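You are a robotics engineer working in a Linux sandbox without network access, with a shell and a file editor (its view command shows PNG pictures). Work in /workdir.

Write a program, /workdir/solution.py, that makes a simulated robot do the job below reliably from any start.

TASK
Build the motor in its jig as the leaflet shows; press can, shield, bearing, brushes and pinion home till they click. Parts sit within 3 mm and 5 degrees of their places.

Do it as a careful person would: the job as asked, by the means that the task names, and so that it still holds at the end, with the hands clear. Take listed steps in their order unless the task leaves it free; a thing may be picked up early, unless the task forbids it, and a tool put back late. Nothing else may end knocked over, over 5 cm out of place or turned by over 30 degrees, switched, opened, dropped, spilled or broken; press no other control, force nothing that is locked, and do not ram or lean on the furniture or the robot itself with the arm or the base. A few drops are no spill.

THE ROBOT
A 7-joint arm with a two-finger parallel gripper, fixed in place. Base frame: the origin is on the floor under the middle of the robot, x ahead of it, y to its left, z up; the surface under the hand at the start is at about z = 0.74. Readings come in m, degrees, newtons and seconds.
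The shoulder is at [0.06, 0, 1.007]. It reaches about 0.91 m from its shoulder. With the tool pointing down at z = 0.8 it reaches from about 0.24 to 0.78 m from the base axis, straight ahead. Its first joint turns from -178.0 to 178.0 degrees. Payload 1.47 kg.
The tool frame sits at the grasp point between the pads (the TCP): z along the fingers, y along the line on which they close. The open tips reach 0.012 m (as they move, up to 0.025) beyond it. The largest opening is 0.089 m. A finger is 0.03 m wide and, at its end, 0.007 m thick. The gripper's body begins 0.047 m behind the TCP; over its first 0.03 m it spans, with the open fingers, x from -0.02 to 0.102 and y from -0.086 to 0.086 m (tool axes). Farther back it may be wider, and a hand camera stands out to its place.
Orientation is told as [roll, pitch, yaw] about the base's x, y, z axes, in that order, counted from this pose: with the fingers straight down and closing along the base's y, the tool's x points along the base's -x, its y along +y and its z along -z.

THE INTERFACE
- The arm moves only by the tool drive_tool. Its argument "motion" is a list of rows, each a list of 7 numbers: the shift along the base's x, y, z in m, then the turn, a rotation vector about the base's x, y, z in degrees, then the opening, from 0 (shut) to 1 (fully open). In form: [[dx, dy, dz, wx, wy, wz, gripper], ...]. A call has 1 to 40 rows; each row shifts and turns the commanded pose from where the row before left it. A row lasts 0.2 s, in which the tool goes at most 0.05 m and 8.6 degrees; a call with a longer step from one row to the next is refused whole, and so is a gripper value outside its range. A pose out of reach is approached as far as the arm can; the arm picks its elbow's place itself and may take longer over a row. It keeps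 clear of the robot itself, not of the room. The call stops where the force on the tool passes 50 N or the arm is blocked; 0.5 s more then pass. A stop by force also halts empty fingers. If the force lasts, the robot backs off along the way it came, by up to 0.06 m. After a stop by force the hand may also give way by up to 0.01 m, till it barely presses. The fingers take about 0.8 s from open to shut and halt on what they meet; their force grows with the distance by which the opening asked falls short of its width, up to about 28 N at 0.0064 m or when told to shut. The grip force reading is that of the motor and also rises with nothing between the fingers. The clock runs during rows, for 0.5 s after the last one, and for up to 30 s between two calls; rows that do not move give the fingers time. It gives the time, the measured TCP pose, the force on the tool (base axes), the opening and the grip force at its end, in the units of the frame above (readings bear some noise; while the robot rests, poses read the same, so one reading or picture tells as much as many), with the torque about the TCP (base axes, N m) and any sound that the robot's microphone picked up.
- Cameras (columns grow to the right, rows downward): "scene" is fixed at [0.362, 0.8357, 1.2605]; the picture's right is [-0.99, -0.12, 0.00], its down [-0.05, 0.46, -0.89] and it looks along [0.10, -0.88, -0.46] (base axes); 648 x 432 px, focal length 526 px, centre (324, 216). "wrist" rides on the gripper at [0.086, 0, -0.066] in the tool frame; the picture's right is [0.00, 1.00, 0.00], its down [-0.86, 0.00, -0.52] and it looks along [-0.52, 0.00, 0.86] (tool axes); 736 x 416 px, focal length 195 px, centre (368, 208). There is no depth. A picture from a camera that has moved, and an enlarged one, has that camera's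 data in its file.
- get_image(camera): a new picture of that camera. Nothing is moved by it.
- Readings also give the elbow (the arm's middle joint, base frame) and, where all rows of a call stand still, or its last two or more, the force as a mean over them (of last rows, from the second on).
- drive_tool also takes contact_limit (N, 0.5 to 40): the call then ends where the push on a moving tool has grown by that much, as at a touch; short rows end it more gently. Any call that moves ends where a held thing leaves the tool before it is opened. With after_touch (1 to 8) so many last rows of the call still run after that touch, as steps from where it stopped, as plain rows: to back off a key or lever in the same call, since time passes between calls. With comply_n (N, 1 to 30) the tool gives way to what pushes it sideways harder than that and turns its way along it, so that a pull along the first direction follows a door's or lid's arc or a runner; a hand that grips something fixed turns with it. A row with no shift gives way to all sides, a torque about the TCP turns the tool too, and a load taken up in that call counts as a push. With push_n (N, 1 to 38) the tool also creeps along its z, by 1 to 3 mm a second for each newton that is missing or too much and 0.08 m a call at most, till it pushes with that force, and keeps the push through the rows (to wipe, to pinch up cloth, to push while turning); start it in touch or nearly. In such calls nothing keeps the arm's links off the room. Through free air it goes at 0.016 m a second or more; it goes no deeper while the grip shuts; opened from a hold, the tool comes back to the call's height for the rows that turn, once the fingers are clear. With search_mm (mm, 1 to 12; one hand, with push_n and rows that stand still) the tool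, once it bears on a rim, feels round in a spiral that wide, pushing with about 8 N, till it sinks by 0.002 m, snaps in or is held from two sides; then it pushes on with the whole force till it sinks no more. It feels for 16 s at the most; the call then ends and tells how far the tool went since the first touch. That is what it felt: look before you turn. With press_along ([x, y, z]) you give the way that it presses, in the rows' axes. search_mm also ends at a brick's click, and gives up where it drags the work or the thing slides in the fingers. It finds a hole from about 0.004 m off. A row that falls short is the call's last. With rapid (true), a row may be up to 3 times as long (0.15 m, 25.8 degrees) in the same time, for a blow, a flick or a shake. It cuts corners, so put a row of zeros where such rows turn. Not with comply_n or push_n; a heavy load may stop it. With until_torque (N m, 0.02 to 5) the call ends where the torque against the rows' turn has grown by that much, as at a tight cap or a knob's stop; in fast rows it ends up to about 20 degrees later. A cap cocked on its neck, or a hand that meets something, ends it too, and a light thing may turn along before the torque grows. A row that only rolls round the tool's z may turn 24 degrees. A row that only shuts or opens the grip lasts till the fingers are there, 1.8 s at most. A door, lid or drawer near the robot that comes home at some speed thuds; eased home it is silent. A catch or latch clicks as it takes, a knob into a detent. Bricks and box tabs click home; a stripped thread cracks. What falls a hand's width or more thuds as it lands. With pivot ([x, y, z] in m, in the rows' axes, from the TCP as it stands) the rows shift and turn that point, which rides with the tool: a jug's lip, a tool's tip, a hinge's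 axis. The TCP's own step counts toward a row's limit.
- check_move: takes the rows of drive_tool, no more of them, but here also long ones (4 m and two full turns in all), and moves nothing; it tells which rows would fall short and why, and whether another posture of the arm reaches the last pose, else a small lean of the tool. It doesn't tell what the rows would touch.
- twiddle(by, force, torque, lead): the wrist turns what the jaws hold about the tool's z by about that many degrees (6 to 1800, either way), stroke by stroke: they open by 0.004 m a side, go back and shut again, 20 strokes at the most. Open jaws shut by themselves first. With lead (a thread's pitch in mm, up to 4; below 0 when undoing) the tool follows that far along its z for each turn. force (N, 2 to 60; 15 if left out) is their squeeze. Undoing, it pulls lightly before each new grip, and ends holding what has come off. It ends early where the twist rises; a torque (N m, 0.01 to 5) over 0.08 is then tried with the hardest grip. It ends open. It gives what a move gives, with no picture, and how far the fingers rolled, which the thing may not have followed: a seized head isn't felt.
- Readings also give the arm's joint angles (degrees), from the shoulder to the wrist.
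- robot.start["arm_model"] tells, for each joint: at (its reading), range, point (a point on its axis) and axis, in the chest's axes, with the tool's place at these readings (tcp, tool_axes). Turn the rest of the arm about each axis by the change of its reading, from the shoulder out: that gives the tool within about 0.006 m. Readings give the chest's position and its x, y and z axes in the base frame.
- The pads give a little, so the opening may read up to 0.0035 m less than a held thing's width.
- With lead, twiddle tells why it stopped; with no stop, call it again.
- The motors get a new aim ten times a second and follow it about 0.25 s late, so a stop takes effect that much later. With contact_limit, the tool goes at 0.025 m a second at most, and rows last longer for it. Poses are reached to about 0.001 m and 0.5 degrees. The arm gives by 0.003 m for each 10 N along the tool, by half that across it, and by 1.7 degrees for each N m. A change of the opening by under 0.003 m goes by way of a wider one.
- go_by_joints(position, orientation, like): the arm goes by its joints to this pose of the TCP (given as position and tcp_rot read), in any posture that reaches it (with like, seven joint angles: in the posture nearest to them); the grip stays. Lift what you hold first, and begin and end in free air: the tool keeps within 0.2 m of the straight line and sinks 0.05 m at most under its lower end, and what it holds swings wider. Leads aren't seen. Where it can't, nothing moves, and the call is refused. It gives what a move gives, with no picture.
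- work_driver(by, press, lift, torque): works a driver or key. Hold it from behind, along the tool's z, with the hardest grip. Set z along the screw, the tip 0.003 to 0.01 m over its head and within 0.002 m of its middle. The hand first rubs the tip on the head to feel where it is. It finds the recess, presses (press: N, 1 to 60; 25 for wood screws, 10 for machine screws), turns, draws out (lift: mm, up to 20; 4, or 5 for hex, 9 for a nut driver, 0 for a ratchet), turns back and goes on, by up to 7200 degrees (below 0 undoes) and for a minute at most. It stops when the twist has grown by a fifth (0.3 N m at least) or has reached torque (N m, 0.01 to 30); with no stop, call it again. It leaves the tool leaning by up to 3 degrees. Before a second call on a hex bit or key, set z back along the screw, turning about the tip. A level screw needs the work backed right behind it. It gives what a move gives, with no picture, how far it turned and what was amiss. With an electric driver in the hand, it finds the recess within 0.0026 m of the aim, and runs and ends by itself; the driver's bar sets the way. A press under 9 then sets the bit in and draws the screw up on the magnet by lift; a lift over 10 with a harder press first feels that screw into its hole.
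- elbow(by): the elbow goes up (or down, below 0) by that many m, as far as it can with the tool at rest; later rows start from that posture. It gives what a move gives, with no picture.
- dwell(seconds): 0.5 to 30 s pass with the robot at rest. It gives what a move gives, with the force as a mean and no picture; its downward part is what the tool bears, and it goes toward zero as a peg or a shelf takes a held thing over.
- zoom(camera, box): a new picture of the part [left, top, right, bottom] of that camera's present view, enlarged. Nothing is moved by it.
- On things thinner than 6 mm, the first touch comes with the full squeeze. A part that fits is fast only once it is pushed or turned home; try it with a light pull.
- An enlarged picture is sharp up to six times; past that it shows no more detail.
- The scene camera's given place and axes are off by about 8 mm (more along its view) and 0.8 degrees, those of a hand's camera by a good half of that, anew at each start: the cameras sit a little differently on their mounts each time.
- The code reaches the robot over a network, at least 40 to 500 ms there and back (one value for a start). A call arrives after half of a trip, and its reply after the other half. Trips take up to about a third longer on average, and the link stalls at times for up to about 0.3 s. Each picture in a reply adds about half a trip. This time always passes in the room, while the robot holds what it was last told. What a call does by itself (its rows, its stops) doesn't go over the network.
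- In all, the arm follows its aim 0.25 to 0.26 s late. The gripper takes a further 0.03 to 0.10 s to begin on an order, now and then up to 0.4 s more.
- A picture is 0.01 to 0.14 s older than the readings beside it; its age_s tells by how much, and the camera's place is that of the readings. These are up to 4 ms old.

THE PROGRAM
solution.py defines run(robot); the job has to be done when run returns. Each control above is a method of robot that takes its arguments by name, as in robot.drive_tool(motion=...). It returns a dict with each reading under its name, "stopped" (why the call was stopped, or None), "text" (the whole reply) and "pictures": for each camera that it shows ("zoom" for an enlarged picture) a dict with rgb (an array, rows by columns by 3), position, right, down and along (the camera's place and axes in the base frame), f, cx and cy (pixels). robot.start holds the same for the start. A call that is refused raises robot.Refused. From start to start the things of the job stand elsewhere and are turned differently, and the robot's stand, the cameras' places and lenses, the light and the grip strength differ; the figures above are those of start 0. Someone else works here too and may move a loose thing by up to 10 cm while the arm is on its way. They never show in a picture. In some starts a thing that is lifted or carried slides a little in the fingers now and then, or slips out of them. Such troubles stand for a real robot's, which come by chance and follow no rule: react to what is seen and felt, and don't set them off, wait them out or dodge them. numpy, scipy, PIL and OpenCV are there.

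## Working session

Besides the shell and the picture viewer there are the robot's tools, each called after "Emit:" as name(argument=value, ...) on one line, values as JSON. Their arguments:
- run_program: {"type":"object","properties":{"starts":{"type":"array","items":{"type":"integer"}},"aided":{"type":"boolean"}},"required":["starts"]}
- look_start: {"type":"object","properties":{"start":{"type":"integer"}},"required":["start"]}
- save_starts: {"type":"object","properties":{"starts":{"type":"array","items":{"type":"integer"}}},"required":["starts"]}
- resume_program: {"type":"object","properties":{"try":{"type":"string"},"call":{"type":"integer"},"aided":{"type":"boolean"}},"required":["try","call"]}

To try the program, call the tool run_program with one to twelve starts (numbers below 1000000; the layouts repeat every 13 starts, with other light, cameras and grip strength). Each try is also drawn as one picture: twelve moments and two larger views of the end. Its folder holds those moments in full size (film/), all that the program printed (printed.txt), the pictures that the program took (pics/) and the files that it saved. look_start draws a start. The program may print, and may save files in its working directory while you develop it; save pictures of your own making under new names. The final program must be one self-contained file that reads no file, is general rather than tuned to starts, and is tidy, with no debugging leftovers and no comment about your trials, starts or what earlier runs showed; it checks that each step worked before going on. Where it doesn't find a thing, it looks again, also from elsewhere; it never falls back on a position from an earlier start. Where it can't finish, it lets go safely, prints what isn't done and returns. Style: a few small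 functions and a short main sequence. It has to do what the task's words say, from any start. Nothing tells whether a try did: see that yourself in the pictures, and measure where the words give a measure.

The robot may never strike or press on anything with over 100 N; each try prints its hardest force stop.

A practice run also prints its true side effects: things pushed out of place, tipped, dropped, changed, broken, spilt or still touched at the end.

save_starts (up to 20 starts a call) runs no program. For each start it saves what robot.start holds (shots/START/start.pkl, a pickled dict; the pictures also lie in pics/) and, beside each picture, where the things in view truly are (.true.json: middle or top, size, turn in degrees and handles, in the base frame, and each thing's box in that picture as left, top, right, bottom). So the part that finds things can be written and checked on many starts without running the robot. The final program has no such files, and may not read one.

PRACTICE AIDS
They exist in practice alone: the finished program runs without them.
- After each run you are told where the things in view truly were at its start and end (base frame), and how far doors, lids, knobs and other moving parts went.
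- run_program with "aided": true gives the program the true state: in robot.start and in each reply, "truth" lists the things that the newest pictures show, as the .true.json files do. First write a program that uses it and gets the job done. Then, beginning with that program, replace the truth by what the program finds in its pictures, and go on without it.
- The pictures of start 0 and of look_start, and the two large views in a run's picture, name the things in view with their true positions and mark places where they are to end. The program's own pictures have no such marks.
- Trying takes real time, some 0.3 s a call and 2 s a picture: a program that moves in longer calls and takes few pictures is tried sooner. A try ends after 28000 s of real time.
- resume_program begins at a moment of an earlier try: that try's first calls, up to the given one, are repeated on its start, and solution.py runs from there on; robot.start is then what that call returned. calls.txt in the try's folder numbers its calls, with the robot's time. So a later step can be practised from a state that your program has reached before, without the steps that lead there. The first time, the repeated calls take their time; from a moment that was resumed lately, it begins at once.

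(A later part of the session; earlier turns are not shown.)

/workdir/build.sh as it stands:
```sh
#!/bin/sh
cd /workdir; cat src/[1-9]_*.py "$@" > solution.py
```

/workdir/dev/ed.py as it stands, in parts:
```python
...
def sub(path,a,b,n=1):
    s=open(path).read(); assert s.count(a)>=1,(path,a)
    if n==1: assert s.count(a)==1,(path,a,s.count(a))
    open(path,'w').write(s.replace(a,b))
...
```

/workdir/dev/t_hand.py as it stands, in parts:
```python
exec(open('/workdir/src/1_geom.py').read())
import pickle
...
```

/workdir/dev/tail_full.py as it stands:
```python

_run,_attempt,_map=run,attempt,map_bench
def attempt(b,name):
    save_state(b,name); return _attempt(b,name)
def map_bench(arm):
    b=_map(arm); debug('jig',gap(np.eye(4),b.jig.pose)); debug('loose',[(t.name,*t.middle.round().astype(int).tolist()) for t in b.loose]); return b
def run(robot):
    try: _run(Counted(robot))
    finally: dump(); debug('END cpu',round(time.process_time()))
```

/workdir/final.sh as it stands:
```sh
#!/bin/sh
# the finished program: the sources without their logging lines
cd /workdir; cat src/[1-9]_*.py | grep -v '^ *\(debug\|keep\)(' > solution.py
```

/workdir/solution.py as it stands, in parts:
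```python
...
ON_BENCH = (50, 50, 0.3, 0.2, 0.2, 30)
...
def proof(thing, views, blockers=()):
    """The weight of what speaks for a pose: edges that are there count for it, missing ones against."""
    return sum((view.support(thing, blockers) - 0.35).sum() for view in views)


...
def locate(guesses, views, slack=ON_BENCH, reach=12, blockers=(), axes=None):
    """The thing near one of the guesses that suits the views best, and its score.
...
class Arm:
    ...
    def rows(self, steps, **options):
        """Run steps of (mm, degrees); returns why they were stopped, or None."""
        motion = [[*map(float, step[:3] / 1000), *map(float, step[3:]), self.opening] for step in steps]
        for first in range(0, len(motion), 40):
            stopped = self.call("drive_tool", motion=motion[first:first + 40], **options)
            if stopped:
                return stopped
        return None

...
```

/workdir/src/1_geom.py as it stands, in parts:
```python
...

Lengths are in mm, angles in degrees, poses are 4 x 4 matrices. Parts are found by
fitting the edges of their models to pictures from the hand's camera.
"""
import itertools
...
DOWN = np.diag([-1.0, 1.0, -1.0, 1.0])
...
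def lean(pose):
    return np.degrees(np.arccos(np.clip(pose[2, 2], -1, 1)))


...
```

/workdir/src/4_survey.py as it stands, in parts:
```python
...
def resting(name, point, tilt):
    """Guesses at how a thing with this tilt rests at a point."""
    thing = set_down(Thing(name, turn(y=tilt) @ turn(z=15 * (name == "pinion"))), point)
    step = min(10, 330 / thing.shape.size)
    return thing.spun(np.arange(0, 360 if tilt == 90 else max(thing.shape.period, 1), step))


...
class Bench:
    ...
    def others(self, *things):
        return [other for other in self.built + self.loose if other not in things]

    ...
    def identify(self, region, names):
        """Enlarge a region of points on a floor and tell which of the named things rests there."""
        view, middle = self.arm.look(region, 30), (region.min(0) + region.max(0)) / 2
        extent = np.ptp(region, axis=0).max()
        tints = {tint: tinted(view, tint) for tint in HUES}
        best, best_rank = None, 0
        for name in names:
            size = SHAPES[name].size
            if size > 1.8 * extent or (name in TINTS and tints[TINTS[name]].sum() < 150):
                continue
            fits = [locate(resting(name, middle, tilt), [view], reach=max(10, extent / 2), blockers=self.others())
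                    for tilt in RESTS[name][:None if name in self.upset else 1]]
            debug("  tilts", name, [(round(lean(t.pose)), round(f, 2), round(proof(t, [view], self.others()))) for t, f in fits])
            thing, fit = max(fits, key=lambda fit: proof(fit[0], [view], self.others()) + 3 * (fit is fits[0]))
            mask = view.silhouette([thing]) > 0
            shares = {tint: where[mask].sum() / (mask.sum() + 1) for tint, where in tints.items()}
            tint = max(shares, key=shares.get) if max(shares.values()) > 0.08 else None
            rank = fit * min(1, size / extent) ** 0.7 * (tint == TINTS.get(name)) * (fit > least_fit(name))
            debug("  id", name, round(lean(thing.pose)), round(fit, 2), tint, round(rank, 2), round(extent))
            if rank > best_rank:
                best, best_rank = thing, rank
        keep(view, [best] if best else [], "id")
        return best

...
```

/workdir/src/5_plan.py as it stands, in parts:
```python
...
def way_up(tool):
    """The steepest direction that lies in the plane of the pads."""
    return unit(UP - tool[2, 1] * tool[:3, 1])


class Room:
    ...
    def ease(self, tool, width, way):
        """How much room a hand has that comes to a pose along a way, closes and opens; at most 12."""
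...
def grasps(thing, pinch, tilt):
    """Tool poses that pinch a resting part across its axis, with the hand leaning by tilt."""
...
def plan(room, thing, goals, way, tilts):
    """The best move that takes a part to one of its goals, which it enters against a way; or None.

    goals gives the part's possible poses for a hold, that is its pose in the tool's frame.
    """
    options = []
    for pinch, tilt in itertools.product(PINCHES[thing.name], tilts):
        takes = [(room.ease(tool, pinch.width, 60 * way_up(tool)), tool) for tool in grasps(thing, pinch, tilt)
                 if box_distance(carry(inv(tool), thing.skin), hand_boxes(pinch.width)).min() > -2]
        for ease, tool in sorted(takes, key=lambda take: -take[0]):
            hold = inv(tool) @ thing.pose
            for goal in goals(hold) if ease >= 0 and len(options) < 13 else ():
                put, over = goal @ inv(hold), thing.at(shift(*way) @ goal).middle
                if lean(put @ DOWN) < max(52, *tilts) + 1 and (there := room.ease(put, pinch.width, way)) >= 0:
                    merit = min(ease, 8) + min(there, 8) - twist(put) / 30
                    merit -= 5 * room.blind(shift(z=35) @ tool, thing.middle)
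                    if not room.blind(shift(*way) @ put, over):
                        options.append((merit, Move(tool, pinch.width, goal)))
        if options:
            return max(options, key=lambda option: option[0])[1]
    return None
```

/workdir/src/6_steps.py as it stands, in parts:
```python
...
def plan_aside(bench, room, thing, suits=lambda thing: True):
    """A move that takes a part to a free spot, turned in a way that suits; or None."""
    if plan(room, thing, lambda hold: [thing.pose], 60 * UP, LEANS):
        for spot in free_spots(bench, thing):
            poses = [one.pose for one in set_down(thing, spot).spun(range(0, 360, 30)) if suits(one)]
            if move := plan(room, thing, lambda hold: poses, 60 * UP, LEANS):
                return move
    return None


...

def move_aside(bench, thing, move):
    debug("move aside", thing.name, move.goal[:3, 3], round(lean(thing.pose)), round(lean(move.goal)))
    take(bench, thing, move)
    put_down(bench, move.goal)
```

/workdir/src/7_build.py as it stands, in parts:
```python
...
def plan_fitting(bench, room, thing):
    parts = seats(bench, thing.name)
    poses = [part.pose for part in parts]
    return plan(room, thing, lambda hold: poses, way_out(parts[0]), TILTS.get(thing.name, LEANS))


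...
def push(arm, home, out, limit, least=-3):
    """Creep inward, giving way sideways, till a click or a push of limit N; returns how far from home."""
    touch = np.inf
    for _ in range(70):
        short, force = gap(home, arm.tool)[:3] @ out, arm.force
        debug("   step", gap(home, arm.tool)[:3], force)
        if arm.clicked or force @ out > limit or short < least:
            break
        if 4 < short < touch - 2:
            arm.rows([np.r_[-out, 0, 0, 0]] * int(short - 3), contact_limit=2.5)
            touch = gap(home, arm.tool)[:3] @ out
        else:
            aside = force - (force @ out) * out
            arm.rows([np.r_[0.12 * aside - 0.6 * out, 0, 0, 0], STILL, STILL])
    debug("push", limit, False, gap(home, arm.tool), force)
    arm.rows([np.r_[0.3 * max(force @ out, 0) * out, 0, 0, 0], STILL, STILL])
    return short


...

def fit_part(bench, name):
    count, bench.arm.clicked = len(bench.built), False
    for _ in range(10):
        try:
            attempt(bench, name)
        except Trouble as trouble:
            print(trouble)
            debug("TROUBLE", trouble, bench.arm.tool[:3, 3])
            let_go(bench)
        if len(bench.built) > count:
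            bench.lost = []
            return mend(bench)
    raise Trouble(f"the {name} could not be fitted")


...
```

```bash
cd /workdir; python3 - <<'E'
exec(open('dev/ed.py').read())
p='src/4_survey.py'
sub(p,'''            fits = [locate(resting(name, middle, tilt), [view], reach=max(10, extent / 2), blockers=self.others())
''','''            fits = [locate(resting(name, middle, tilt), [view], ON_BENCH, max(10, extent / 2), known)
''')
sub(p,'proof(fit[0], [view], self.others()) + 3','proof(fit[0], [view], known) + 3')
sub(p,'''        extent = np.ptp(region, axis=0).max()
''','''        extent, known = np.ptp(region, axis=0).max(), self.others()
''')
p='src/5_plan.py'
sub(p,'''        takes = [(room.ease(tool, pinch.width, 60 * way_up(tool)), tool) for tool in grasps(thing, pinch, tilt)
''','''        takes = [(room.ease(tool, pinch.width, 60 * way_up(tool)), tool)
                 for tool in grasps(thing, pinch, tilt)
''')
sub(p,'''                if lean(put @ DOWN) < max(52, *tilts) + 1 and (there := room.ease(put, pinch.width, way)) >= 0:
''','''                if lean(put @ DOWN) < steepest and (there := room.ease(put, pinch.width, way)) >= 0:
''')
sub(p,'''    options = []
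    for pinch, tilt''','''    options, steepest = [], max(52, *tilts) + 1
    for pinch, tilt''')
sub('src/6_steps.py','lambda hold: [thing.pose]','lambda _: [thing.pose]')
sub('src/6_steps.py','lambda hold: poses','lambda _: poses')
sub('src/7_build.py','lambda hold: poses','lambda _: poses')
p='src/7_build.py'
sub(p,'''    """Creep inward, giving way sideways, till a click or a push of limit N; returns how far from home."""
''','''    """Creep inward, giving way sideways; returns how far from home the hand stopped.

    It stops at a click, at a push of limit N, or least mm from home.
    """
''')
sub(p,'''def fit_part(bench, name):
''','''def fit_part(bench, name):
    """Try till the part is home and all joints hold."""
''')
sub('src/6_steps.py','''def move_aside(bench, thing, move):
''','''def move_aside(bench, thing, move):
    """Carry a part to another place on the bench."""
''')
sub('src/1_geom.py','''Lengths are in mm, angles in degrees, poses are 4 x 4 matrices. Parts are found by
fitting the edges of their models to pictures from the hand's camera.
''','''Parts are found by fitting the edges of their models to pictures from the hand's camera.
Each is taken, looked at in the fingers, and pressed in gently till it clicks or bottoms.
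A part that has moved or fallen is sought again, and righted if need be.
Lengths are in mm, angles in degrees, poses are 4 x 4 matrices.
''')
E
./final.sh; awk 'length>110{print FILENAME": "FNR": "length}' solution.py; python3 -c "import runpy; runpy.run_path('solution.py')"; sed -n '/^def attempt/,$p' solution.py; sed -n '/^def inverted/,/^def check_hold/p' solution.py; grep -n "#" solution.py | grep -v -- "-----"
```

```text
def attempt(bench, name):
    """Fit a part, or clear the way for it."""
    for other in {thing.name for thing in bench.lost} - {name}:
        find(bench, other)
    things = find(bench, name)
    if things[0] not in bench.loose:
        return tamp(bench, min(seats(bench, name), key=lambda seat: norm(seat.pose - things[0].pose)))
    for thing in things:
        if name in ("cap", "can", "shield") and not fallen(thing):
            study(bench, thing, SEATS[name][1])
            if name == "can" and name in bench.upset and inverted(bench, thing):
                thing.pose = thing.pose @ shift(z=thing.shape.height) @ turn(y=180)
        if not fallen(thing) and (move := plan_fitting(bench, Room(bench, thing), thing)):
            take(bench, thing, move)
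            return insert(bench, thing.at(move.goal))
    return make_way(bench, things[0])


def fit_part(bench, name):
    """Try till the part is home and all joints hold."""
    count, bench.arm.clicked = len(bench.built), False
    for _ in range(10):
        try:
            attempt(bench, name)
        except Trouble as trouble:
            print(trouble)
            let_go(bench)
        if len(bench.built) > count:
            bench.lost = []
            return mend(bench)
    raise Trouble(f"the {name} could not be fitted")


def map_bench(arm):
    """Learn how the camera sits, and where the jig and the parts are."""
    views, jigs = circle_jig(arm)
    arm.mount, pose, _ = fit_mount(views, jigs)
    bench = Bench(arm, Thing("jig", pose))
    for spot in bench.spots[:4]:
        bench.survey(spot)
    if bench.missing(bench.loose):
        bench.survey(bench.jig.middle)
    if bench.missing(bench.loose):
        bench.survey_jig()
    arm.mount, bench.jig.pose, _ = fit_mount(views, jigs, feel_level(bench))
    for thing in bench.loose:
        thing.pose = bench.jig.pose @ inv(pose) @ thing.pose
    return bench


def run(robot):
    arm, left = Arm(robot), list(ORDER)
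    try:
        bench = map_bench(arm)
        while left:
            fit_part(bench, left[0])
            left.pop(0)
    except Trouble as trouble:
        print(f"{trouble}; not done: {', '.join(left)}")
    arm.rise(WORK_AREA[2] + 260)
def inverted(bench, can):
    """Whether the can's label has its bold title at the bottom; the can's two ends are alike."""
    front = heading(-can.pose[:, 1])
    _, tool = min(vantages(bench, can), key=lambda vantage: apart(vantage[0], front))
    travel(bench, tool)
    view = bench.arm.look(can.skin, 15)
    confirm(bench, can, [view])

    def tone(*heights):
        points = carry(can.pose, np.vstack([arc(28.5, z, -119, -61) for z in heights]))
        return pick_pixels(view.smooth, view.project(points)[None]).mean()

    return tone(36.7, 37.7, 38.7) / tone(34, 35) > 0.98 * tone(21.3, 22.3, 23.3) / tone(25, 26)


def check_hold(bench):
674:# The tilts at which a part may rest, the usual one first; some parts are alike at both ends.
677:# Where the search for the jig begins.
902:# Where on its axis a part is pinched, how wide it is there, how far below that the fingers
903:# reach, and how far the hand rolls round the axis to reach a far part; the best come first.
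1240:# Each part's height in the jig, the turn that leaves it as good, and the length of its way in.
1245:# How hard a part is pushed; a harder push on top of the motor can pry the can off the cap.
1248:# How far from home a part is let go: one that clicks in the grip can jerk the can off the cap.
1250:# Where the fingertips are when they have pressed a part home.
1369:        home = home @ shift(y=3.7)  # one fingertip bears on the shaft's end, which would part the two
```

Emit:
run_program(starts=[64,65,66,67,68,69,70,71,72,73,74,75])

```text
start 64: the program ran to its end; ended at 881 s after 438 calls; force stops 0; side effects: none; picture: runs/047_start64/film.png
truly, at the start (base frame, m): brush end cap middle [0.462, 0.334, 0.76], turned -98.0 degrees; wound armature middle [0.652, 0.25, 0.759], turned 93.0 degrees; brass spacer middle [0.669, 0.089, 0.745], turned -69.0 degrees; motor can middle [0.712, 0.387, 0.77], turned 140.0 degrees; front shield middle [0.71, 0.165, 0.749], turned -116.0 degrees; front bearing middle [0.277, 0.131, 0.745], turned -58.0 degrees; brush cartridge middle [0.505, 0.063, 0.747], turned -20.0 degrees; brush cartridge middle [0.48, -0.013, 0.747], turned 0.0 degrees; motor pinion middle [0.549, 0.089, 0.748], turned 24.0 degrees
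truly, at the end (base frame, m): brush end cap middle [0.54, 0.2, 0.78], turned -90.0 degrees; wound armature middle [0.54, 0.199, 0.827], turned 116.0 degrees; motor can middle [0.54, 0.2, 0.824], turned -90.0 degrees; front shield middle [0.54, 0.2, 0.859], turned 179.0 degrees; front bearing middle [0.54, 0.2, 0.868], turned 47.0 degrees; brush cartridge middle [0.54, 0.231, 0.783], turned 180.0 degrees; brush cartridge middle [0.54, 0.168, 0.783], turned 0.0 degrees; motor pinion middle [0.54, 0.199, 0.886], turned 92.0 degrees; armature stand middle [0.54, 0.435, 0.756], turned -90.0 degrees; leaflet middle [0.887, 0.237, 0.873], turned -88.0 degrees
the cap is no longer where it was
a move was stopped in row 9: the held thing left the tool; the commanded pose is now the measured one

start 65: the program ran to its end; ended at 824 s after 409 calls; force stops 0; side effects: none; picture: runs/047_start65/film.png
truly, at the start (base frame, m): brush end cap middle [0.704, 0.183, 0.76], turned 150.0 degrees; wound armature middle [0.467, 0.084, 0.759], turned 46.0 degrees; brass spacer middle [0.382, 0.28, 0.745], turned -165.0 degrees; motor can middle [0.449, 0.202, 0.77], turned 42.0 degrees; front shield middle [0.574, 0.235, 0.749], turned -38.0 degrees; front bearing middle [0.683, -0.131, 0.745], turned 128.0 degrees; brush cartridge middle [0.568, -0.07, 0.747], turned -30.0 degrees; brush cartridge middle [0.491, -0.025, 0.747], turned -23.0 degrees; motor pinion middle [0.642, 0.107, 0.748], turned 71.0 degrees; armature stand middle [0.54, 0.335, 0.756], turned -90.0 degrees; leaflet middle [0.868, 0.114, 0.873], turned -92.0 degrees
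truly, at the end (base frame, m): brush end cap middle [0.54, 0.1, 0.78], turned 90.0 degrees; wound armature middle [0.54, 0.1, 0.827], turned -112.0 degrees; motor can middle [0.54, 0.1, 0.824], turned -90.0 degrees; front shield middle [0.54, 0.1, 0.859], turned -90.0 degrees; front bearing middle [0.54, 0.1, 0.868], turned -127.0 degrees; brush cartridge middle [0.54, 0.131, 0.783], turned -180.0 degrees; brush cartridge middle [0.54, 0.069, 0.783], turned 0.0 degrees; motor pinion middle [0.54, 0.1, 0.886], turned 92.0 degrees; armature stand middle [0.54, 0.335, 0.756], turned -90.0 degrees; leaflet middle [0.868, 0.114, 0.873], turned -92.0 degrees

start 66: the program ran to its end; ended at 675 s after 380 calls; force stops 0; side effects: none; picture: runs/047_start66/film.png
truly, at the start (base frame, m): brush end cap middle [0.457, 0.281, 0.76], turned -123.0 degrees; wound armature middle [0.662, 0.245, 0.759], turned -165.0 degrees; brass spacer middle [0.506, -0.155, 0.745], turned 3.0 degrees; motor can middle [0.425, 0.067, 0.77], turned 136.0 degrees; front shield middle [0.675, 0.088, 0.749], turned -140.0 degrees; front bearing middle [0.381, 0.174, 0.745], turned -145.0 degrees; brush cartridge middle [0.607, 0.007, 0.747], turned 13.0 degrees; brush cartridge middle [0.586, -0.087, 0.747], turned -2.0 degrees; motor pinion middle [0.547, 0.045, 0.748], turned 100.0 degrees; armature stand middle [0.54, 0.385, 0.756], turned -90.0 degrees
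truly, at the end (base frame, m): brush end cap middle [0.54, 0.15, 0.78], turned -90.0 degrees; wound armature middle [0.54, 0.149, 0.827], turned -46.0 degrees; motor can middle [0.54, 0.15, 0.824], turned -90.0 degrees; front shield middle [0.54, 0.15, 0.859], turned -91.0 degrees; front bearing middle [0.54, 0.15, 0.868], turned -39.0 degrees; brush cartridge middle [0.54, 0.181, 0.783], turned -180.0 degrees; brush cartridge middle [0.54, 0.118, 0.783], turned 0.0 degrees; motor pinion middle [0.54, 0.149, 0.886], turned 59.0 degrees; armature stand middle [0.54, 0.385, 0.756], turned -90.0 degrees; leaflet middle [0.899, 0.017, 0.873], turned -86.0 degrees

start 67: the program ran to its end; ended at 717 s after 413 calls; force stops 0; side effects: none; picture: runs/047_start67/film.png
truly, at the start (base frame, m): brush end cap middle [0.692, -0.01, 0.76], turned -114.0 degrees; wound armature middle [0.487, 0.035, 0.759], turned 6.0 degrees; brass spacer middle [0.532, 0.259, 0.745], turned 142.0 degrees; motor can middle [0.74, 0.126, 0.77], turned -125.0 degrees; front shield middle [0.73, 0.261, 0.749], turned -64.0 degrees; front bearing middle [0.466, -0.069, 0.745], turned 83.0 degrees; brush cartridge middle [0.62, 0.051, 0.747], turned -10.0 degrees; brush cartridge middle [0.616, -0.052, 0.747], turned -23.0 degrees; motor pinion middle [0.605, -0.002, 0.748], turned 84.0 degrees; armature stand middle [0.59, 0.385, 0.756], turned -90.0 degrees
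truly, at the end (base frame, m): brush end cap middle [0.59, 0.15, 0.78], turned 90.0 degrees; wound armature middle [0.59, 0.15, 0.827], turned -137.0 degrees; motor can middle [0.59, 0.15, 0.824], turned -90.0 degrees; front shield middle [0.59, 0.15, 0.859], turned 0.0 degrees; front bearing middle [0.59, 0.15, 0.868], turned -173.0 degrees; brush cartridge middle [0.59, 0.181, 0.783], turned 180.0 degrees; brush cartridge middle [0.59, 0.118, 0.783], turned 0.0 degrees; motor pinion middle [0.59, 0.15, 0.886], turned 121.0 degrees; armature stand middle [0.59, 0.385, 0.756], turned -90.0 degrees; leaflet middle [0.908, 0.128, 0.873], turned -92.0 degrees
the can is no longer where it was

start 68: the program ran to its end; ended at 1113 s after 512 calls; force stops 0; side effects: none; picture: runs/047_start68/film.png
truly, at the start (base frame, m): brush end cap middle [0.548, 0.268, 0.76], turned -108.0 degrees; wound armature middle [0.675, 0.189, 0.759], turned -25.0 degrees; brass spacer middle [0.498, 0.168, 0.745], turned 175.0 degrees; motor can middle [0.738, 0.363, 0.77], turned -126.0 degrees; front shield middle [0.573, -0.111, 0.749], turned -63.0 degrees; front bearing middle [0.709, 0.042, 0.745], turned -167.0 degrees; brush cartridge middle [0.437, 0.063, 0.747], turned -8.0 degrees; brush cartridge middle [0.585, -0.005, 0.747], turned 6.0 degrees; motor pinion middle [0.652, 0.026, 0.748], turned -144.0 degrees
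truly, at the end (base frame, m): brush end cap middle [0.59, 0.15, 0.78], turned -90.0 degrees; wound armature middle [0.59, 0.15, 0.827], turned 117.0 degrees; motor can middle [0.59, 0.15, 0.824], turned -88.0 degrees; front shield middle [0.59, 0.15, 0.859], turned 2.0 degrees; front bearing middle [0.59, 0.15, 0.868], turned -58.0 degrees; brush cartridge middle [0.59, 0.119, 0.783], turned 0.0 degrees; brush cartridge middle [0.59, 0.182, 0.783], turned 180.0 degrees; motor pinion middle [0.59, 0.15, 0.886], turned -88.0 degrees; armature stand middle [0.59, 0.385, 0.756], turned -90.0 degrees; leaflet middle [0.889, 0.023, 0.873], turned -101.0 degrees
a joint has come apart; pressing the can again
a joint has come apart; pressing the shield again
a joint has come apart; pressing the bearing again
a joint has come apart; pressing the pinion again
a joint has come apart; pressing the can again

start 69: the program ran to its end; ended at 701 s after 397 calls; force stops 0; side effects: none; picture: runs/047_start69/film.png
truly, at the start (base frame, m): brush end cap middle [0.396, 0.269, 0.76], turned -69.0 degrees; wound armature middle [0.412, 0.14, 0.759], turned -166.0 degrees; brass spacer middle [0.584, 0.2, 0.745], turned -120.0 degrees; motor can middle [0.653, 0.226, 0.77], turned 174.0 degrees; front shield middle [0.524, -0.222, 0.749], turned 114.0 degrees; front bearing middle [0.494, 0.201, 0.745], turned -7.0 degrees; brush cartridge middle [0.627, -0.051, 0.747], turned 14.0 degrees; brush cartridge middle [0.525, -0.072, 0.747], turned -11.0 degrees; motor pinion middle [0.737, 0.081, 0.748], turned 55.0 degrees
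truly, at the end (base frame, m): brush end cap middle [0.54, 0.1, 0.78], turned -90.0 degrees; wound armature middle [0.54, 0.1, 0.827], turned -77.0 degrees; motor can middle [0.54, 0.1, 0.824], turned -90.0 degrees; front shield middle [0.54, 0.1, 0.859], turned -180.0 degrees; front bearing middle [0.54, 0.1, 0.868], turned -50.0 degrees; brush cartridge middle [0.54, 0.068, 0.783], turned 0.0 degrees; brush cartridge middle [0.54, 0.131, 0.783], turned 0.0 degrees; motor pinion middle [0.54, 0.1, 0.886], turned -92.0 degrees; armature stand middle [0.54, 0.335, 0.756], turned -90.0 degrees; leaflet middle [0.869, 0.223, 0.873], turned -89.0 degrees
a move was stopped in row 28: the held thing left the tool; the commanded pose is now the measured one

start 70: the program ran to its end; ended at 820 s after 476 calls; force stops 0; side effects: none; picture: runs/047_start70/film.png
truly, at the start (base frame, m): brush end cap middle [0.393, 0.149, 0.76], turned -163.0 degrees; wound armature middle [0.593, 0.162, 0.778], turned 87.0 degrees; brass spacer middle [0.633, -0.012, 0.745], turned -125.0 degrees; motor can middle [0.765, 0.144, 0.77], turned 72.0 degrees; front shield middle [0.679, -0.162, 0.749], turned 99.0 degrees; front bearing middle [0.502, -0.077, 0.745], turned -31.0 degrees; brush cartridge middle [0.662, 0.037, 0.747], turned 4.0 degrees; brush cartridge middle [0.418, 0.041, 0.747], turned -27.0 degrees; motor pinion middle [0.448, -0.1, 0.748], turned -23.0 degrees; armature stand middle [0.59, 0.385, 0.756], turned -90.0 degrees
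truly, at the end (base frame, m): brush end cap middle [0.59, 0.15, 0.78], turned -90.0 degrees; wound armature middle [0.59, 0.15, 0.827], turned 93.0 degrees; motor can middle [0.59, 0.15, 0.824], turned -90.0 degrees; front shield middle [0.59, 0.15, 0.859], turned 93.0 degrees; front bearing middle [0.59, 0.15, 0.868], turned 76.0 degrees; brush cartridge middle [0.59, 0.118, 0.783], turned 0.0 degrees; brush cartridge middle [0.59, 0.182, 0.783], turned -180.0 degrees; motor pinion middle [0.59, 0.15, 0.886], turned 30.0 degrees; armature stand middle [0.59, 0.385, 0.756], turned -90.0 degrees; leaflet middle [0.968, 0.047, 0.873], turned -90.0 degrees

start 71: the program ran to its end; ended at 884 s after 494 calls; force stops 0; side effects: none; picture: runs/047_start71/film.png
truly, at the start (base frame, m): brush end cap middle [0.649, 0.271, 0.76], turned -86.0 degrees; wound armature middle [0.674, 0.591, 0.759], turned -162.0 degrees; brass spacer middle [0.419, 0.284, 0.745], turned 50.0 degrees; motor can middle [0.596, 0.414, 0.77], turned -122.0 degrees; front shield middle [0.402, 0.104, 0.749], turned -138.0 degrees; front bearing middle [0.438, 0.332, 0.745], turned 103.0 degrees; brush cartridge middle [0.51, 0.19, 0.747], turned -7.0 degrees; brush cartridge middle [0.511, 0.066, 0.747], turned 4.0 degrees; motor pinion middle [0.388, 0.346, 0.748], turned 157.0 degrees
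truly, at the end (base frame, m): brush end cap middle [0.54, 0.3, 0.78], turned -90.0 degrees; wound armature middle [0.54, 0.3, 0.827], turned 120.0 degrees; motor can middle [0.54, 0.3, 0.824], turned -90.0 degrees; front shield middle [0.54, 0.3, 0.859], turned 179.0 degrees; front bearing middle [0.54, 0.3, 0.868], turned -166.0 degrees; brush cartridge middle [0.54, 0.332, 0.783], turned 179.0 degrees; brush cartridge middle [0.54, 0.268, 0.783], turned 0.0 degrees; motor pinion middle [0.54, 0.3, 0.886], turned -148.0 degrees; armature stand middle [0.54, 0.535, 0.756], turned -90.0 degrees; leaflet middle [0.875, 0.2, 0.873], turned -95.0 degrees
a move was stopped in row 8: the held thing left the tool; the commanded pose is now the measured one
a move was stopped in row 7: the held thing left the tool; the commanded pose is now the measured one
a move was stopped in row 17: the held thing left the tool; the commanded pose is now the measured one
a move was stopped in row 15: the held thing left the tool; the commanded pose is now the measured one

start 72: the program ran to its end; ended at 1285 s after 700 calls; force stops 0; side effects: none; picture: runs/047_start72/film.png
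truly, at the start (base frame, m): brush end cap middle [0.443, 0.261, 0.76], turned -125.0 degrees; wound armature middle [0.59, 0.342, 0.759], turned -43.0 degrees; brass spacer middle [0.67, -0.012, 0.745], turned 16.0 degrees; motor can middle [0.735, 0.329, 0.77], turned 138.0 degrees; front shield middle [0.476, 0.152, 0.749], turned 74.0 degrees; front bearing middle [0.734, -0.083, 0.745], turned 144.0 degrees; brush cartridge middle [0.526, 0.061, 0.747], turned 32.0 degrees; brush cartridge middle [0.442, 0.05, 0.747], turned -30.0 degrees; motor pinion middle [0.682, 0.164, 0.748], turned 8.0 degrees
truly, at the end (base frame, m): brush end cap middle [0.59, 0.2, 0.78], turned 90.0 degrees; wound armature middle [0.59, 0.2, 0.827], turned -20.0 degrees; motor can middle [0.59, 0.2, 0.824], turned -90.0 degrees; front shield middle [0.59, 0.2, 0.859], turned 0.0 degrees; front bearing middle [0.59, 0.2, 0.868], turned -112.0 degrees; brush cartridge middle [0.59, 0.168, 0.783], turned 0.0 degrees; brush cartridge middle [0.59, 0.232, 0.783], turned -180.0 degrees; motor pinion middle [0.59, 0.2, 0.886], turned 62.0 degrees; armature stand middle [0.59, 0.435, 0.756], turned -90.0 degrees; leaflet middle [0.926, 0.159, 0.873], turned -92.0 degrees
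the brush does not go in

start 73: the program ran to its end; ended at 842 s after 447 calls; force stops 0; side effects: none; picture: runs/047_start73/film.png
truly, at the start (base frame, m): brush end cap middle [0.42, 0.236, 0.76], turned 106.0 degrees; wound armature middle [0.328, 0.356, 0.759], turned -49.0 degrees; brass spacer middle [0.647, 0.28, 0.745], turned -53.0 degrees; motor can middle [0.694, 0.141, 0.77], turned -99.0 degrees; front shield middle [0.628, -0.024, 0.749], turned -35.0 degrees; front bearing middle [0.455, 0.107, 0.745], turned -55.0 degrees; brush cartridge middle [0.381, 0.135, 0.747], turned -26.0 degrees; brush cartridge middle [0.554, 0.079, 0.747], turned -16.0 degrees; motor pinion middle [0.575, -0.102, 0.748], turned -170.0 degrees
truly, at the end (base frame, m): brush end cap middle [0.54, 0.2, 0.78], turned 90.0 degrees; wound armature middle [0.54, 0.2, 0.827], turned -20.0 degrees; motor can middle [0.54, 0.2, 0.824], turned -90.0 degrees; front shield middle [0.54, 0.2, 0.859], turned 0.0 degrees; front bearing middle [0.54, 0.2, 0.868], turned 51.0 degrees; brush cartridge middle [0.54, 0.231, 0.783], turned 180.0 degrees; brush cartridge middle [0.54, 0.168, 0.783], turned 0.0 degrees; motor pinion middle [0.54, 0.2, 0.886], turned 79.0 degrees; armature stand middle [0.54, 0.435, 0.756], turned -90.0 degrees; leaflet middle [0.878, 0.07, 0.873], turned -83.0 degrees
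a move was stopped in row 13: the held thing left the tool; the commanded pose is now the measured one
a move was stopped in row 16: the held thing left the tool; the commanded pose is now the measured one
a move was stopped in row 10: the held thing left the tool; the commanded pose is now the measured one

start 74: the program ran to its end; ended at 690 s after 386 calls; force stops 0; side effects: none; picture: runs/047_start74/film.png
truly, at the start (base frame, m): brush end cap middle [0.675, 0.322, 0.76], turned 169.0 degrees; wound armature middle [0.799, 0.411, 0.759], turned -81.0 degrees; brass spacer middle [0.579, -0.012, 0.745], turned 7.0 degrees; motor can middle [0.514, 0.263, 0.77], turned -172.0 degrees; front shield middle [0.806, 0.135, 0.749], turned -63.0 degrees; front bearing middle [0.417, 0.168, 0.745], turned -8.0 degrees; brush cartridge middle [0.723, 0.209, 0.747], turned 30.0 degrees; brush cartridge middle [0.498, 0.018, 0.747], turned 34.0 degrees; motor pinion middle [0.549, 0.162, 0.748], turned -26.0 degrees; armature stand middle [0.64, 0.435, 0.756], turned -90.0 degrees
truly, at the end (base frame, m): brush end cap middle [0.64, 0.2, 0.78], turned -90.0 degrees; wound armature middle [0.64, 0.2, 0.827], turned 1.0 degrees; motor can middle [0.64, 0.2, 0.824], turned -90.0 degrees; front shield middle [0.64, 0.2, 0.859], turned 1.0 degrees; front bearing middle [0.64, 0.2, 0.868], turned 96.0 degrees; brush cartridge middle [0.64, 0.232, 0.783], turned -180.0 degrees; brush cartridge middle [0.64, 0.168, 0.783], turned 0.0 degrees; motor pinion middle [0.64, 0.2, 0.886], turned 122.0 degrees; armature stand middle [0.64, 0.435, 0.756], turned -90.0 degrees; leaflet middle [0.99, 0.255, 0.873], turned -90.0 degrees
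the shield is no longer where it was

start 75: the program ran to its end; ended at 789 s after 398 calls; force stops 0; side effects: none; picture: runs/047_start75/film.png
truly, at the start (base frame, m): brush end cap middle [0.423, 0.375, 0.76], turned -73.0 degrees; wound armature middle [0.66, 0.425, 0.759], turned 153.0 degrees; brass spacer middle [0.621, 0.14, 0.745], turned -177.0 degrees; motor can middle [0.675, 0.287, 0.77], turned -24.0 degrees; front shield middle [0.416, 0.217, 0.749], turned 10.0 degrees; front bearing middle [0.492, -0.003, 0.745], turned -7.0 degrees; brush cartridge middle [0.54, 0.16, 0.747], turned 3.0 degrees; brush cartridge middle [0.518, 0.088, 0.747], turned -8.0 degrees; motor pinion middle [0.678, 0.133, 0.748], turned -140.0 degrees
truly, at the end (base frame, m): brush end cap middle [0.54, 0.3, 0.78], turned -91.0 degrees; wound armature middle [0.54, 0.3, 0.827], turned -11.0 degrees; motor can middle [0.54, 0.3, 0.824], turned -90.0 degrees; front shield middle [0.54, 0.3, 0.859], turned 88.0 degrees; front bearing middle [0.54, 0.3, 0.868], turned 112.0 degrees; brush cartridge middle [0.541, 0.331, 0.783], turned 179.0 degrees; brush cartridge middle [0.54, 0.268, 0.783], turned -1.0 degrees; motor pinion middle [0.54, 0.3, 0.886], turned -59.0 degrees; armature stand middle [0.54, 0.535, 0.756], turned -90.0 degrees; leaflet middle [0.864, 0.36, 0.873], turned -82.0 degrees
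```

```bash
cd /workdir; cp solution.py dev/final_047.py; ls runs/047_start68; ls runs/047_start72/pics | grep png | tr '\n' ' '; echo; ls runs/047_start73/pics | grep png | tr '\n' ' '; echo; awk '{print $1,$2,$4}' runs/047_start68/calls.txt | sed -n '370,512p' | tr '\n' ';' | sed 's/drive_tool/d/g' | cut -c1-2500
```

```text
calls.txt
film
film.png
pics
printed.txt
solution.py
000_scene.png 000_wrist.png 003_zoom.png 007_zoom.png 011_zoom.png 014_zoom.png 018_zoom.png 022_zoom.png 025_zoom.png 031_zoom.png 032_zoom.png 033_zoom.png 034_zoom.png 036_zoom.png 040_zoom.png 041_zoom.png 042_zoom.png 043_zoom.png 044_zoom.png 048_zoom.png 049_zoom.png 053_zoom.png 054_zoom.png 065_zoom.png 066_zoom.png 069_zoom.png 073_zoom.png 083_zoom.png 123_zoom.png 124_zoom.png 125_zoom.png 129_zoom.png 137_zoom.png 173_zoom.png 176_zoom.png 187_zoom.png 219_zoom.png 223_zoom.png 235_zoom.png 333_zoom.png 440_zoom.png 531_zoom.png 532_zoom.png 533_zoom.png 536_zoom.png 544_zoom.png 580_zoom.png 582_zoom.png 585_zoom.png 588_zoom.png 595_zoom.png 618_zoom.png 621_zoom.png 628_zoom.png 648_zoom.png 650_zoom.png 653_zoom.png 661_zoom.png 692_zoom.png 695_zoom.png 704_zoom.png 732_zoom.png 736_zoom.png 746_zoom.png 
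000_scene.png 000_wrist.png 003_zoom.png 007_zoom.png 011_zoom.png 015_zoom.png 018_zoom.png 022_zoom.png 026_zoom.png 031_zoom.png 032_zoom.png 033_zoom.png 035_zoom.png 036_zoom.png 037_zoom.png 039_zoom.png 043_zoom.png 044_zoom.png 045_zoom.png 046_zoom.png 050_zoom.png 051_zoom.png 052_zoom.png 053_zoom.png 057_zoom.png 067_zoom.png 070_zoom.png 074_zoom.png 080_zoom.png 116_zoom.png 120_zoom.png 136_zoom.png 137_zoom.png 141_zoom.png 149_zoom.png 175_zoom.png 176_zoom.png 180_zoom.png 185_zoom.png 217_zoom.png 220_zoom.png 227_zoom.png 259_zoom.png 261_zoom.png 264_zoom.png 271_zoom.png 293_zoom.png 297_zoom.png 303_zoom.png 325_zoom.png 328_zoom.png 331_zoom.png 338_zoom.png 366_zoom.png 369_zoom.png 376_zoom.png 399_zoom.png 402_zoom.png 416_zoom.png 417_zoom.png 420_zoom.png 431_zoom.png 432_zoom.png 433_zoom.png 437_zoom.png 450_zoom.png 451_zoom.png 452_zoom.png 455_zoom.png 468_zoom.png 472_zoom.png 478_zoom.png 
370 793.6 d;371 795.1 d;372 797.3 d;373 799.5 d;374 801.2 d;375 810.2 d;376 811.4 d;377 813.0 d;378 814.6 d;379 816.3 d;380 817.9 d;381 819.5 d;382 821.1 d;383 822.8 d;384 824.4 d;385 826.0 d;386 828.4 d;387 829.8 d;388 832.1 go_by_joints;389 834.6 d;390 835.2 zoom;391 837.7 d;392 841.5 d;393 842.0 zoom;394 844.0 d;395 846.9 d;396 848.7 d;397 852.5 d;398 853.0 zoom;399 854.9 d;400 856.5 d;401 859.5 d;402 861.1 d;403 862.8 d;404 864.4 d;405 866.0 d;406 867.7 d;407 869.4 d;408 871.1 d;409 888.4 d;410 890.0 d;411 891.7 d;412 893.3 d;413 894.9 d;414 896.5 d;415 898.1 d;416 899.7 d;417 901.3 d;418 903.0 d;419 904.7 d;420 921.9 d;421 923.6 d;422 925.3 d;423 926.9 d;424 928.6 d;425 930.2 d;426 931.8 d;427 933.4 d;428 935.0 d;429 937.0 d;430 937.6 zoom;431 939.6 d;432 941.2 d;433 942.9 d;434 944.5 d;435 949.0 d;436 950.7 d;437 952.3 d;438 954.0 d;439 955.5 d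;440 957.2 d;441 958.9 d;442 960.5 d;443 962.1 d;444 963.6 d;445 965.4 d;446 967.5 d;447 969.4 d;448 971.7 d;449 973.2 d;450 979.9 d;451 981.8 d;452 983.4 d;453 985.1 d;454 986.7 d;455 988.3 d;456 989.9 d;457 991.5 d;458 993.1 d;459 995.2 d;460 998.4 d;461 1000.0 d;462 1002.4 d;463 1004.0 d;464 1005.6 d;465 1007.2 d;466 1013.7 d;467 1015.5 d;468 1017.2 d;469 1018.8 d;470 1020.4 d;471 1022.1 d;472 1023.7 d;473 1025.3 d;474 1027.0 d;475 1028.5 d;476 1031.5 d;477 1033.5 d;478 1035.6 d;479 1037.2 d;480 1038.8 d;481 1045.2 d;482 1047.2 d;483 1048.8 d;484 1050.5 d;485 1052.1 d;486 1053.8 d;487 1055.4 d;488 1057.0 d;489 1058.7 d;490 1060.3 d;491 1063.3 d;492 1064.8 d;493 1066.8 d;494 1073.3 d;495 1075.2 d;496 1076.9 d;497 1078.5 d;498 1080.1 d;499 1081.8 d;500 1083.4 d;501 1085.0 d;502 1087.1 d;503 1090.1 d;504 1091.9 d;505 1094.4 d;506 1096.0 d;507 1102.5 d;508 1104.6 d;509 1106.2 d;510 1107.9 d;511 1110.9 d;512 1112.7 d;
```

View /workdir/runs/047_start72/film.png

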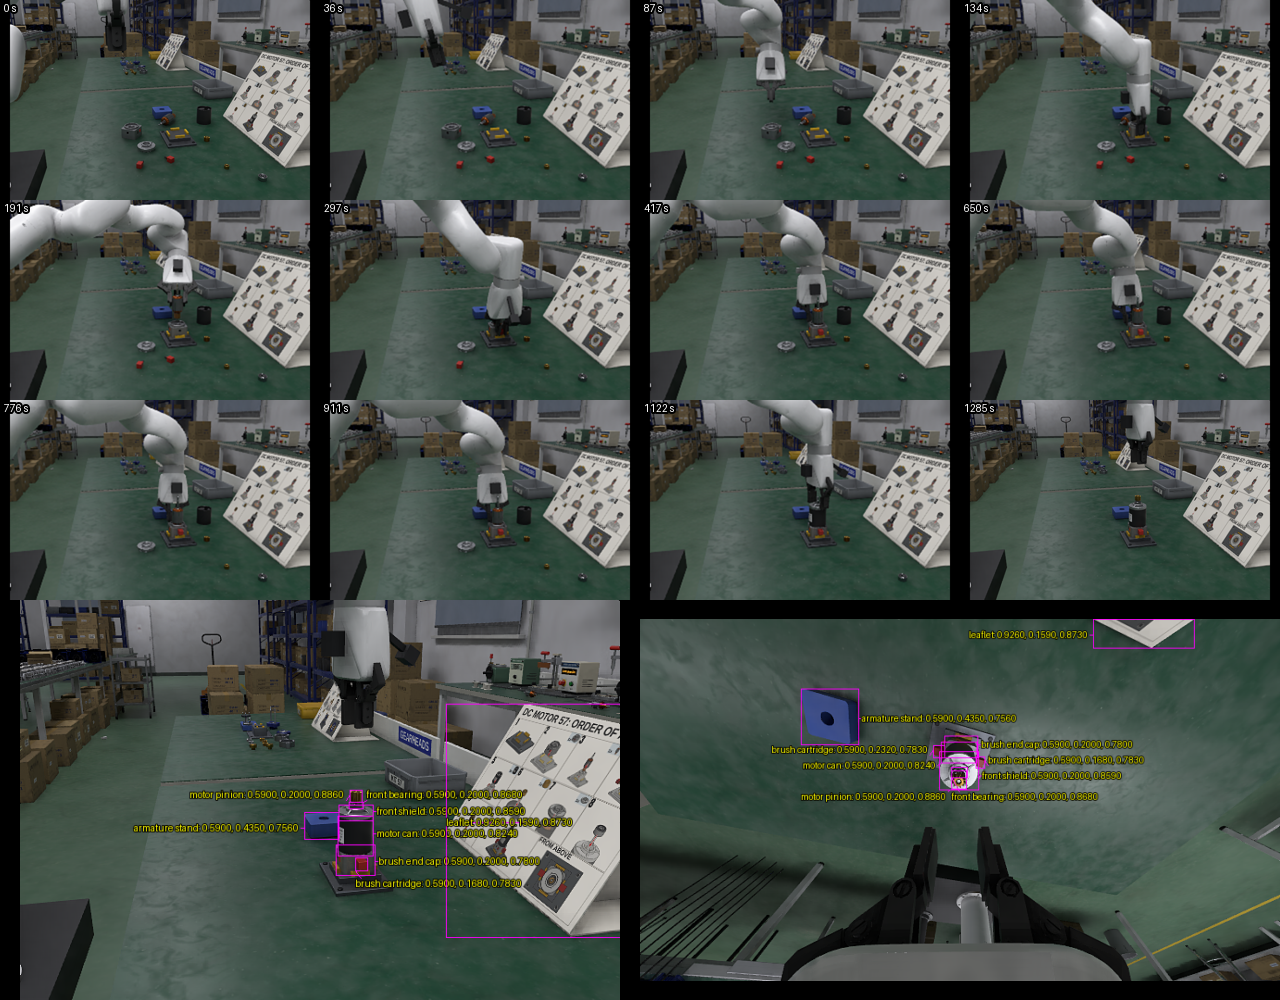

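```bash
cd /workdir; python3 - <<'E'
import numpy as np, cv2
ims=[]
for d,ns in (('047_start72',(187,223,235,333,440,533,536,544)),('047_start68',(393,398,430)),('047_start73',(478,))):
  import glob
  for n in ns:
    f=f'runs/{d}/pics/{n:03d}_zoom.png'
    im=cv2.imread(f)
    if im is None:
        fs=sorted(glob.glob(f'runs/{d}/pics/*_zoom.png'),key=lambda f:int(f.split('/')[-1].split('_')[0])); f=fs[-3+ns.index(n)]; im=cv2.imread(f)
    im=cv2.resize(im,(330,187)); cv2.putText(im,d[-2:]+' '+f.split('/')[-1][:3],(2,14),0,.5,(0,255,255),1); ims.append(im)
cv2.imwrite('/tmp/m.png',np.vstack([np.hstack(ims[i:i+4]) for i in range(0,len(ims),4)]))
E
./build.sh dev/head.py dev/tail_full.py
```

```text
[ WARN:0@0.074] global loadsave.cpp:275 findDecoder imread_('runs/047_start68/pics/393_zoom.png'): can't open/read file: check file path/integrity
[ WARN:0@0.082] global loadsave.cpp:275 findDecoder imread_('runs/047_start68/pics/398_zoom.png'): can't open/read file: check file path/integrity
[ WARN:0@0.090] global loadsave.cpp:275 findDecoder imread_('runs/047_start68/pics/430_zoom.png'): can't open/read file: check file path/integrity
```

View /tmp/m.png

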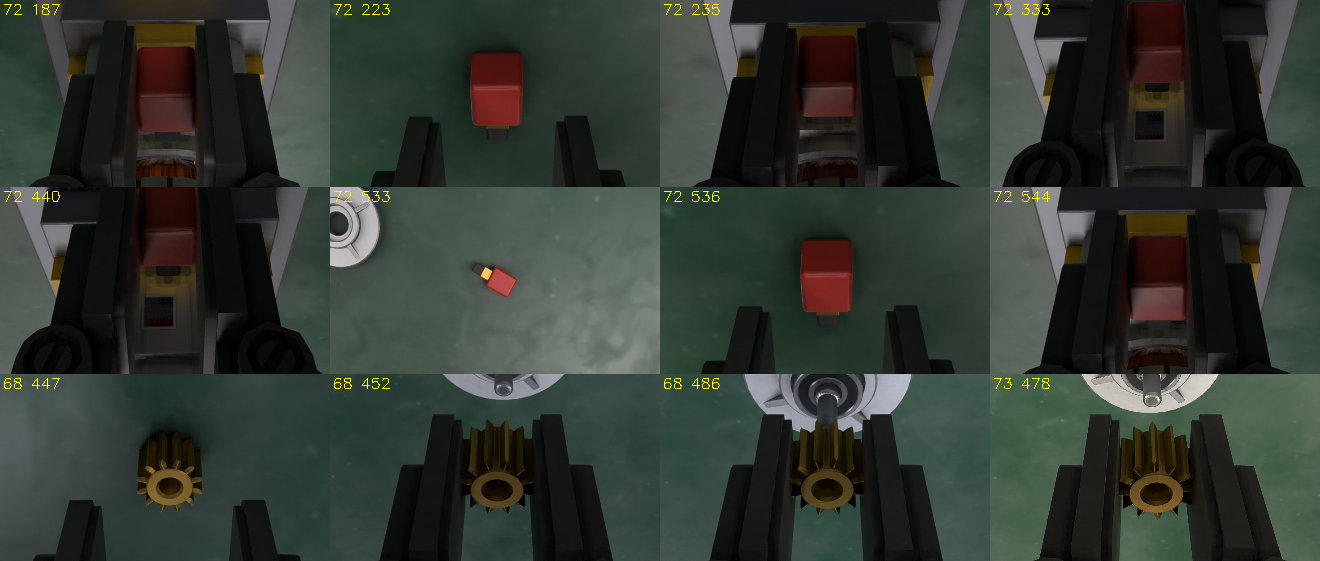

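Emit:
run_program(starts=[68,72,73])

```text
start 68: the program ran to its end; ended at 874 s after 408 calls; force stops 0; side effects: none; picture: runs/048_start68/film.png
truly, at the start (base frame, m): brush end cap middle [0.548, 0.268, 0.76], turned -108.0 degrees; wound armature middle [0.675, 0.189, 0.759], turned -25.0 degrees; brass spacer middle [0.498, 0.168, 0.745], turned 175.0 degrees; motor can middle [0.738, 0.363, 0.77], turned -126.0 degrees; front shield middle [0.573, -0.111, 0.749], turned -63.0 degrees; front bearing middle [0.709, 0.042, 0.745], turned -167.0 degrees; brush cartridge middle [0.437, 0.063, 0.747], turned -8.0 degrees; brush cartridge middle [0.585, -0.005, 0.747], turned 6.0 degrees; motor pinion middle [0.652, 0.026, 0.748], turned -144.0 degrees
truly, at the end (base frame, m): brush end cap middle [0.59, 0.15, 0.78], turned -90.0 degrees; wound armature middle [0.59, 0.15, 0.827], turned 95.0 degrees; motor can middle [0.59, 0.15, 0.824], turned -90.0 degrees; front shield middle [0.59, 0.15, 0.859], turned 1.0 degrees; front bearing middle [0.59, 0.15, 0.868], turned -62.0 degrees; brush cartridge middle [0.59, 0.119, 0.783], turned 0.0 degrees; brush cartridge middle [0.59, 0.182, 0.783], turned 180.0 degrees; motor pinion middle [0.59, 0.15, 0.886], turned -88.0 degrees; armature stand middle [0.59, 0.385, 0.756], turned -90.0 degrees; leaflet middle [0.889, 0.023, 0.873], turned -101.0 degrees

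start 72: the program ran to its end; ended at 488 s after 271 calls; force stops 0; side effects: none; picture: runs/048_start72/film.png
truly, at the start (base frame, m): brush end cap middle [0.443, 0.261, 0.76], turned -125.0 degrees; wound armature middle [0.59, 0.342, 0.759], turned -43.0 degrees; brass spacer middle [0.67, -0.012, 0.745], turned 16.0 degrees; motor can middle [0.735, 0.329, 0.77], turned 138.0 degrees; front shield middle [0.476, 0.152, 0.749], turned 74.0 degrees; front bearing middle [0.734, -0.083, 0.745], turned 144.0 degrees; brush cartridge middle [0.526, 0.061, 0.747], turned 32.0 degrees; brush cartridge middle [0.442, 0.05, 0.747], turned -30.0 degrees; motor pinion middle [0.682, 0.164, 0.748], turned 8.0 degrees
truly, at the end (base frame, m): brush end cap middle [0.59, 0.2, 0.78], turned -90.0 degrees; wound armature middle [0.59, 0.2, 0.827], turned -23.0 degrees; brass spacer middle [0.67, -0.012, 0.745], turned 16.0 degrees; motor can middle [0.741, 0.258, 0.769], turned -155.0 degrees; front shield middle [0.476, 0.152, 0.749], turned 74.0 degrees; front bearing middle [0.734, -0.083, 0.745], turned 144.0 degrees; brush cartridge middle [0.59, 0.168, 0.783], turned 0.0 degrees; brush cartridge middle [0.59, 0.231, 0.783], turned -180.0 degrees; motor pinion middle [0.682, 0.164, 0.748], turned 8.0 degrees; leaflet middle [0.926, 0.159, 0.873], turned -92.0 degrees; armature stand middle [0.59, 0.435, 0.756], turned -90.0 degrees
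a move was stopped in row 13: the held thing left the tool; the commanded pose is now the measured one
there is no way to take the can to its place
there is no way to take the can to its place
there is no way to take the can to its place
there is no way to take the can to its place
there is no way to take the can to its place
there is no way to take the can to its place
there is no way to take the can to its place
there is no way to take the can to its place
there is no way to take the can to its place
the can could not be fitted; not done: can, spacer, shield, bearing, pinion

start 73: the program ran to its end; ended at 753 s after 402 calls; force stops 0; side effects: none; picture: runs/048_start73/film.png
truly, at the start (base frame, m): brush end cap middle [0.42, 0.236, 0.76], turned 106.0 degrees; wound armature middle [0.328, 0.356, 0.759], turned -49.0 degrees; brass spacer middle [0.647, 0.28, 0.745], turned -53.0 degrees; motor can middle [0.694, 0.141, 0.77], turned -99.0 degrees; front shield middle [0.628, -0.024, 0.749], turned -35.0 degrees; front bearing middle [0.455, 0.107, 0.745], turned -55.0 degrees; brush cartridge middle [0.381, 0.135, 0.747], turned -26.0 degrees; brush cartridge middle [0.554, 0.079, 0.747], turned -16.0 degrees; motor pinion middle [0.575, -0.102, 0.748], turned -170.0 degrees
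truly, at the end (base frame, m): brush end cap middle [0.54, 0.2, 0.78], turned 90.0 degrees; wound armature middle [0.54, 0.2, 0.827], turned 4.0 degrees; motor can middle [0.54, 0.2, 0.824], turned -90.0 degrees; front shield middle [0.54, 0.2, 0.859], turned 0.0 degrees; front bearing middle [0.54, 0.2, 0.868], turned 50.0 degrees; brush cartridge middle [0.54, 0.231, 0.783], turned -180.0 degrees; brush cartridge middle [0.54, 0.168, 0.783], turned 0.0 degrees; motor pinion middle [0.54, 0.2, 0.886], turned -112.0 degrees; armature stand middle [0.54, 0.435, 0.756], turned -90.0 degrees; leaflet middle [0.878, 0.07, 0.873], turned -83.0 degrees
the armature is no longer where it was
```

```bash
cd /workdir; python3 dev/summ.py 048
```

```text
048_start68 | cap@50 p0.4 | armature@94 MOVE:armature | armature@111 t40 p0.4 | brush@155 *snap p0.5 | brush@193 *snap p-0.2 | can@235 t15 *snap p-0.0 | spacer@268 t15 p-0.1 | shield@298 p3.5 T *snap p-0.0 | bearing@338 p4.3 T *snap p-0.2 | pinion@380 p13.3 *snap F-0.3 p-0.3 END cpu 38

048_start72 | cap@48 p0.3 | armature@90 t45 slid[-0.5, -3.3, -0.4, -0.5, -0.3, -0.0] p0.0 | brush@134 *snap p0.8 | brush@174 *snap p-0.9 | can@218 t15 !!a move was stopped in row 13: the held thing left the tool; the comman[691, 288, 897] | can@234 !!there is no way to take the can to its place [622, 288, 1046] | can@239 !!there is no way to take the can to its place [672, 258, 1045] | can@243 !!there is no way to take the can to its place [672, 258, 1045] | can@247 !!there is no way to take the can to its place [672, 258, 1045] | can@251 !!there is no way to take the can to its place [672, 258, 1045] | can@255 !!there is no way to take the can to its place [672, 258, 1045] | can@259 !!there is no way to take the can to its place [672, 258, 1045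] | can@263 !!there is no way to take the can to its place [672, 258, 1045] | can@267 !!there is no way to take the can to its place [672, 258, 1045] END cpu 73

048_start73 | cap@48 p-0.0 | armature@89 MOVE:armature !!the armature is no longer where it was [328, 354, 822] | armature@97 MOVE:armature | armature@113 t45 p-0.0 | brush@145 *snap p-0.8 | brush@191 *snap p0.7 | can@231 *snap p-0.0 | spacer@261 t15 p-0.3 | shield@292 p3.6 T *snap p-0.2 | bearing@332 p3.8 T *snap p0.0 | pinion@369 *snap p-0.3 END cpu 44
```

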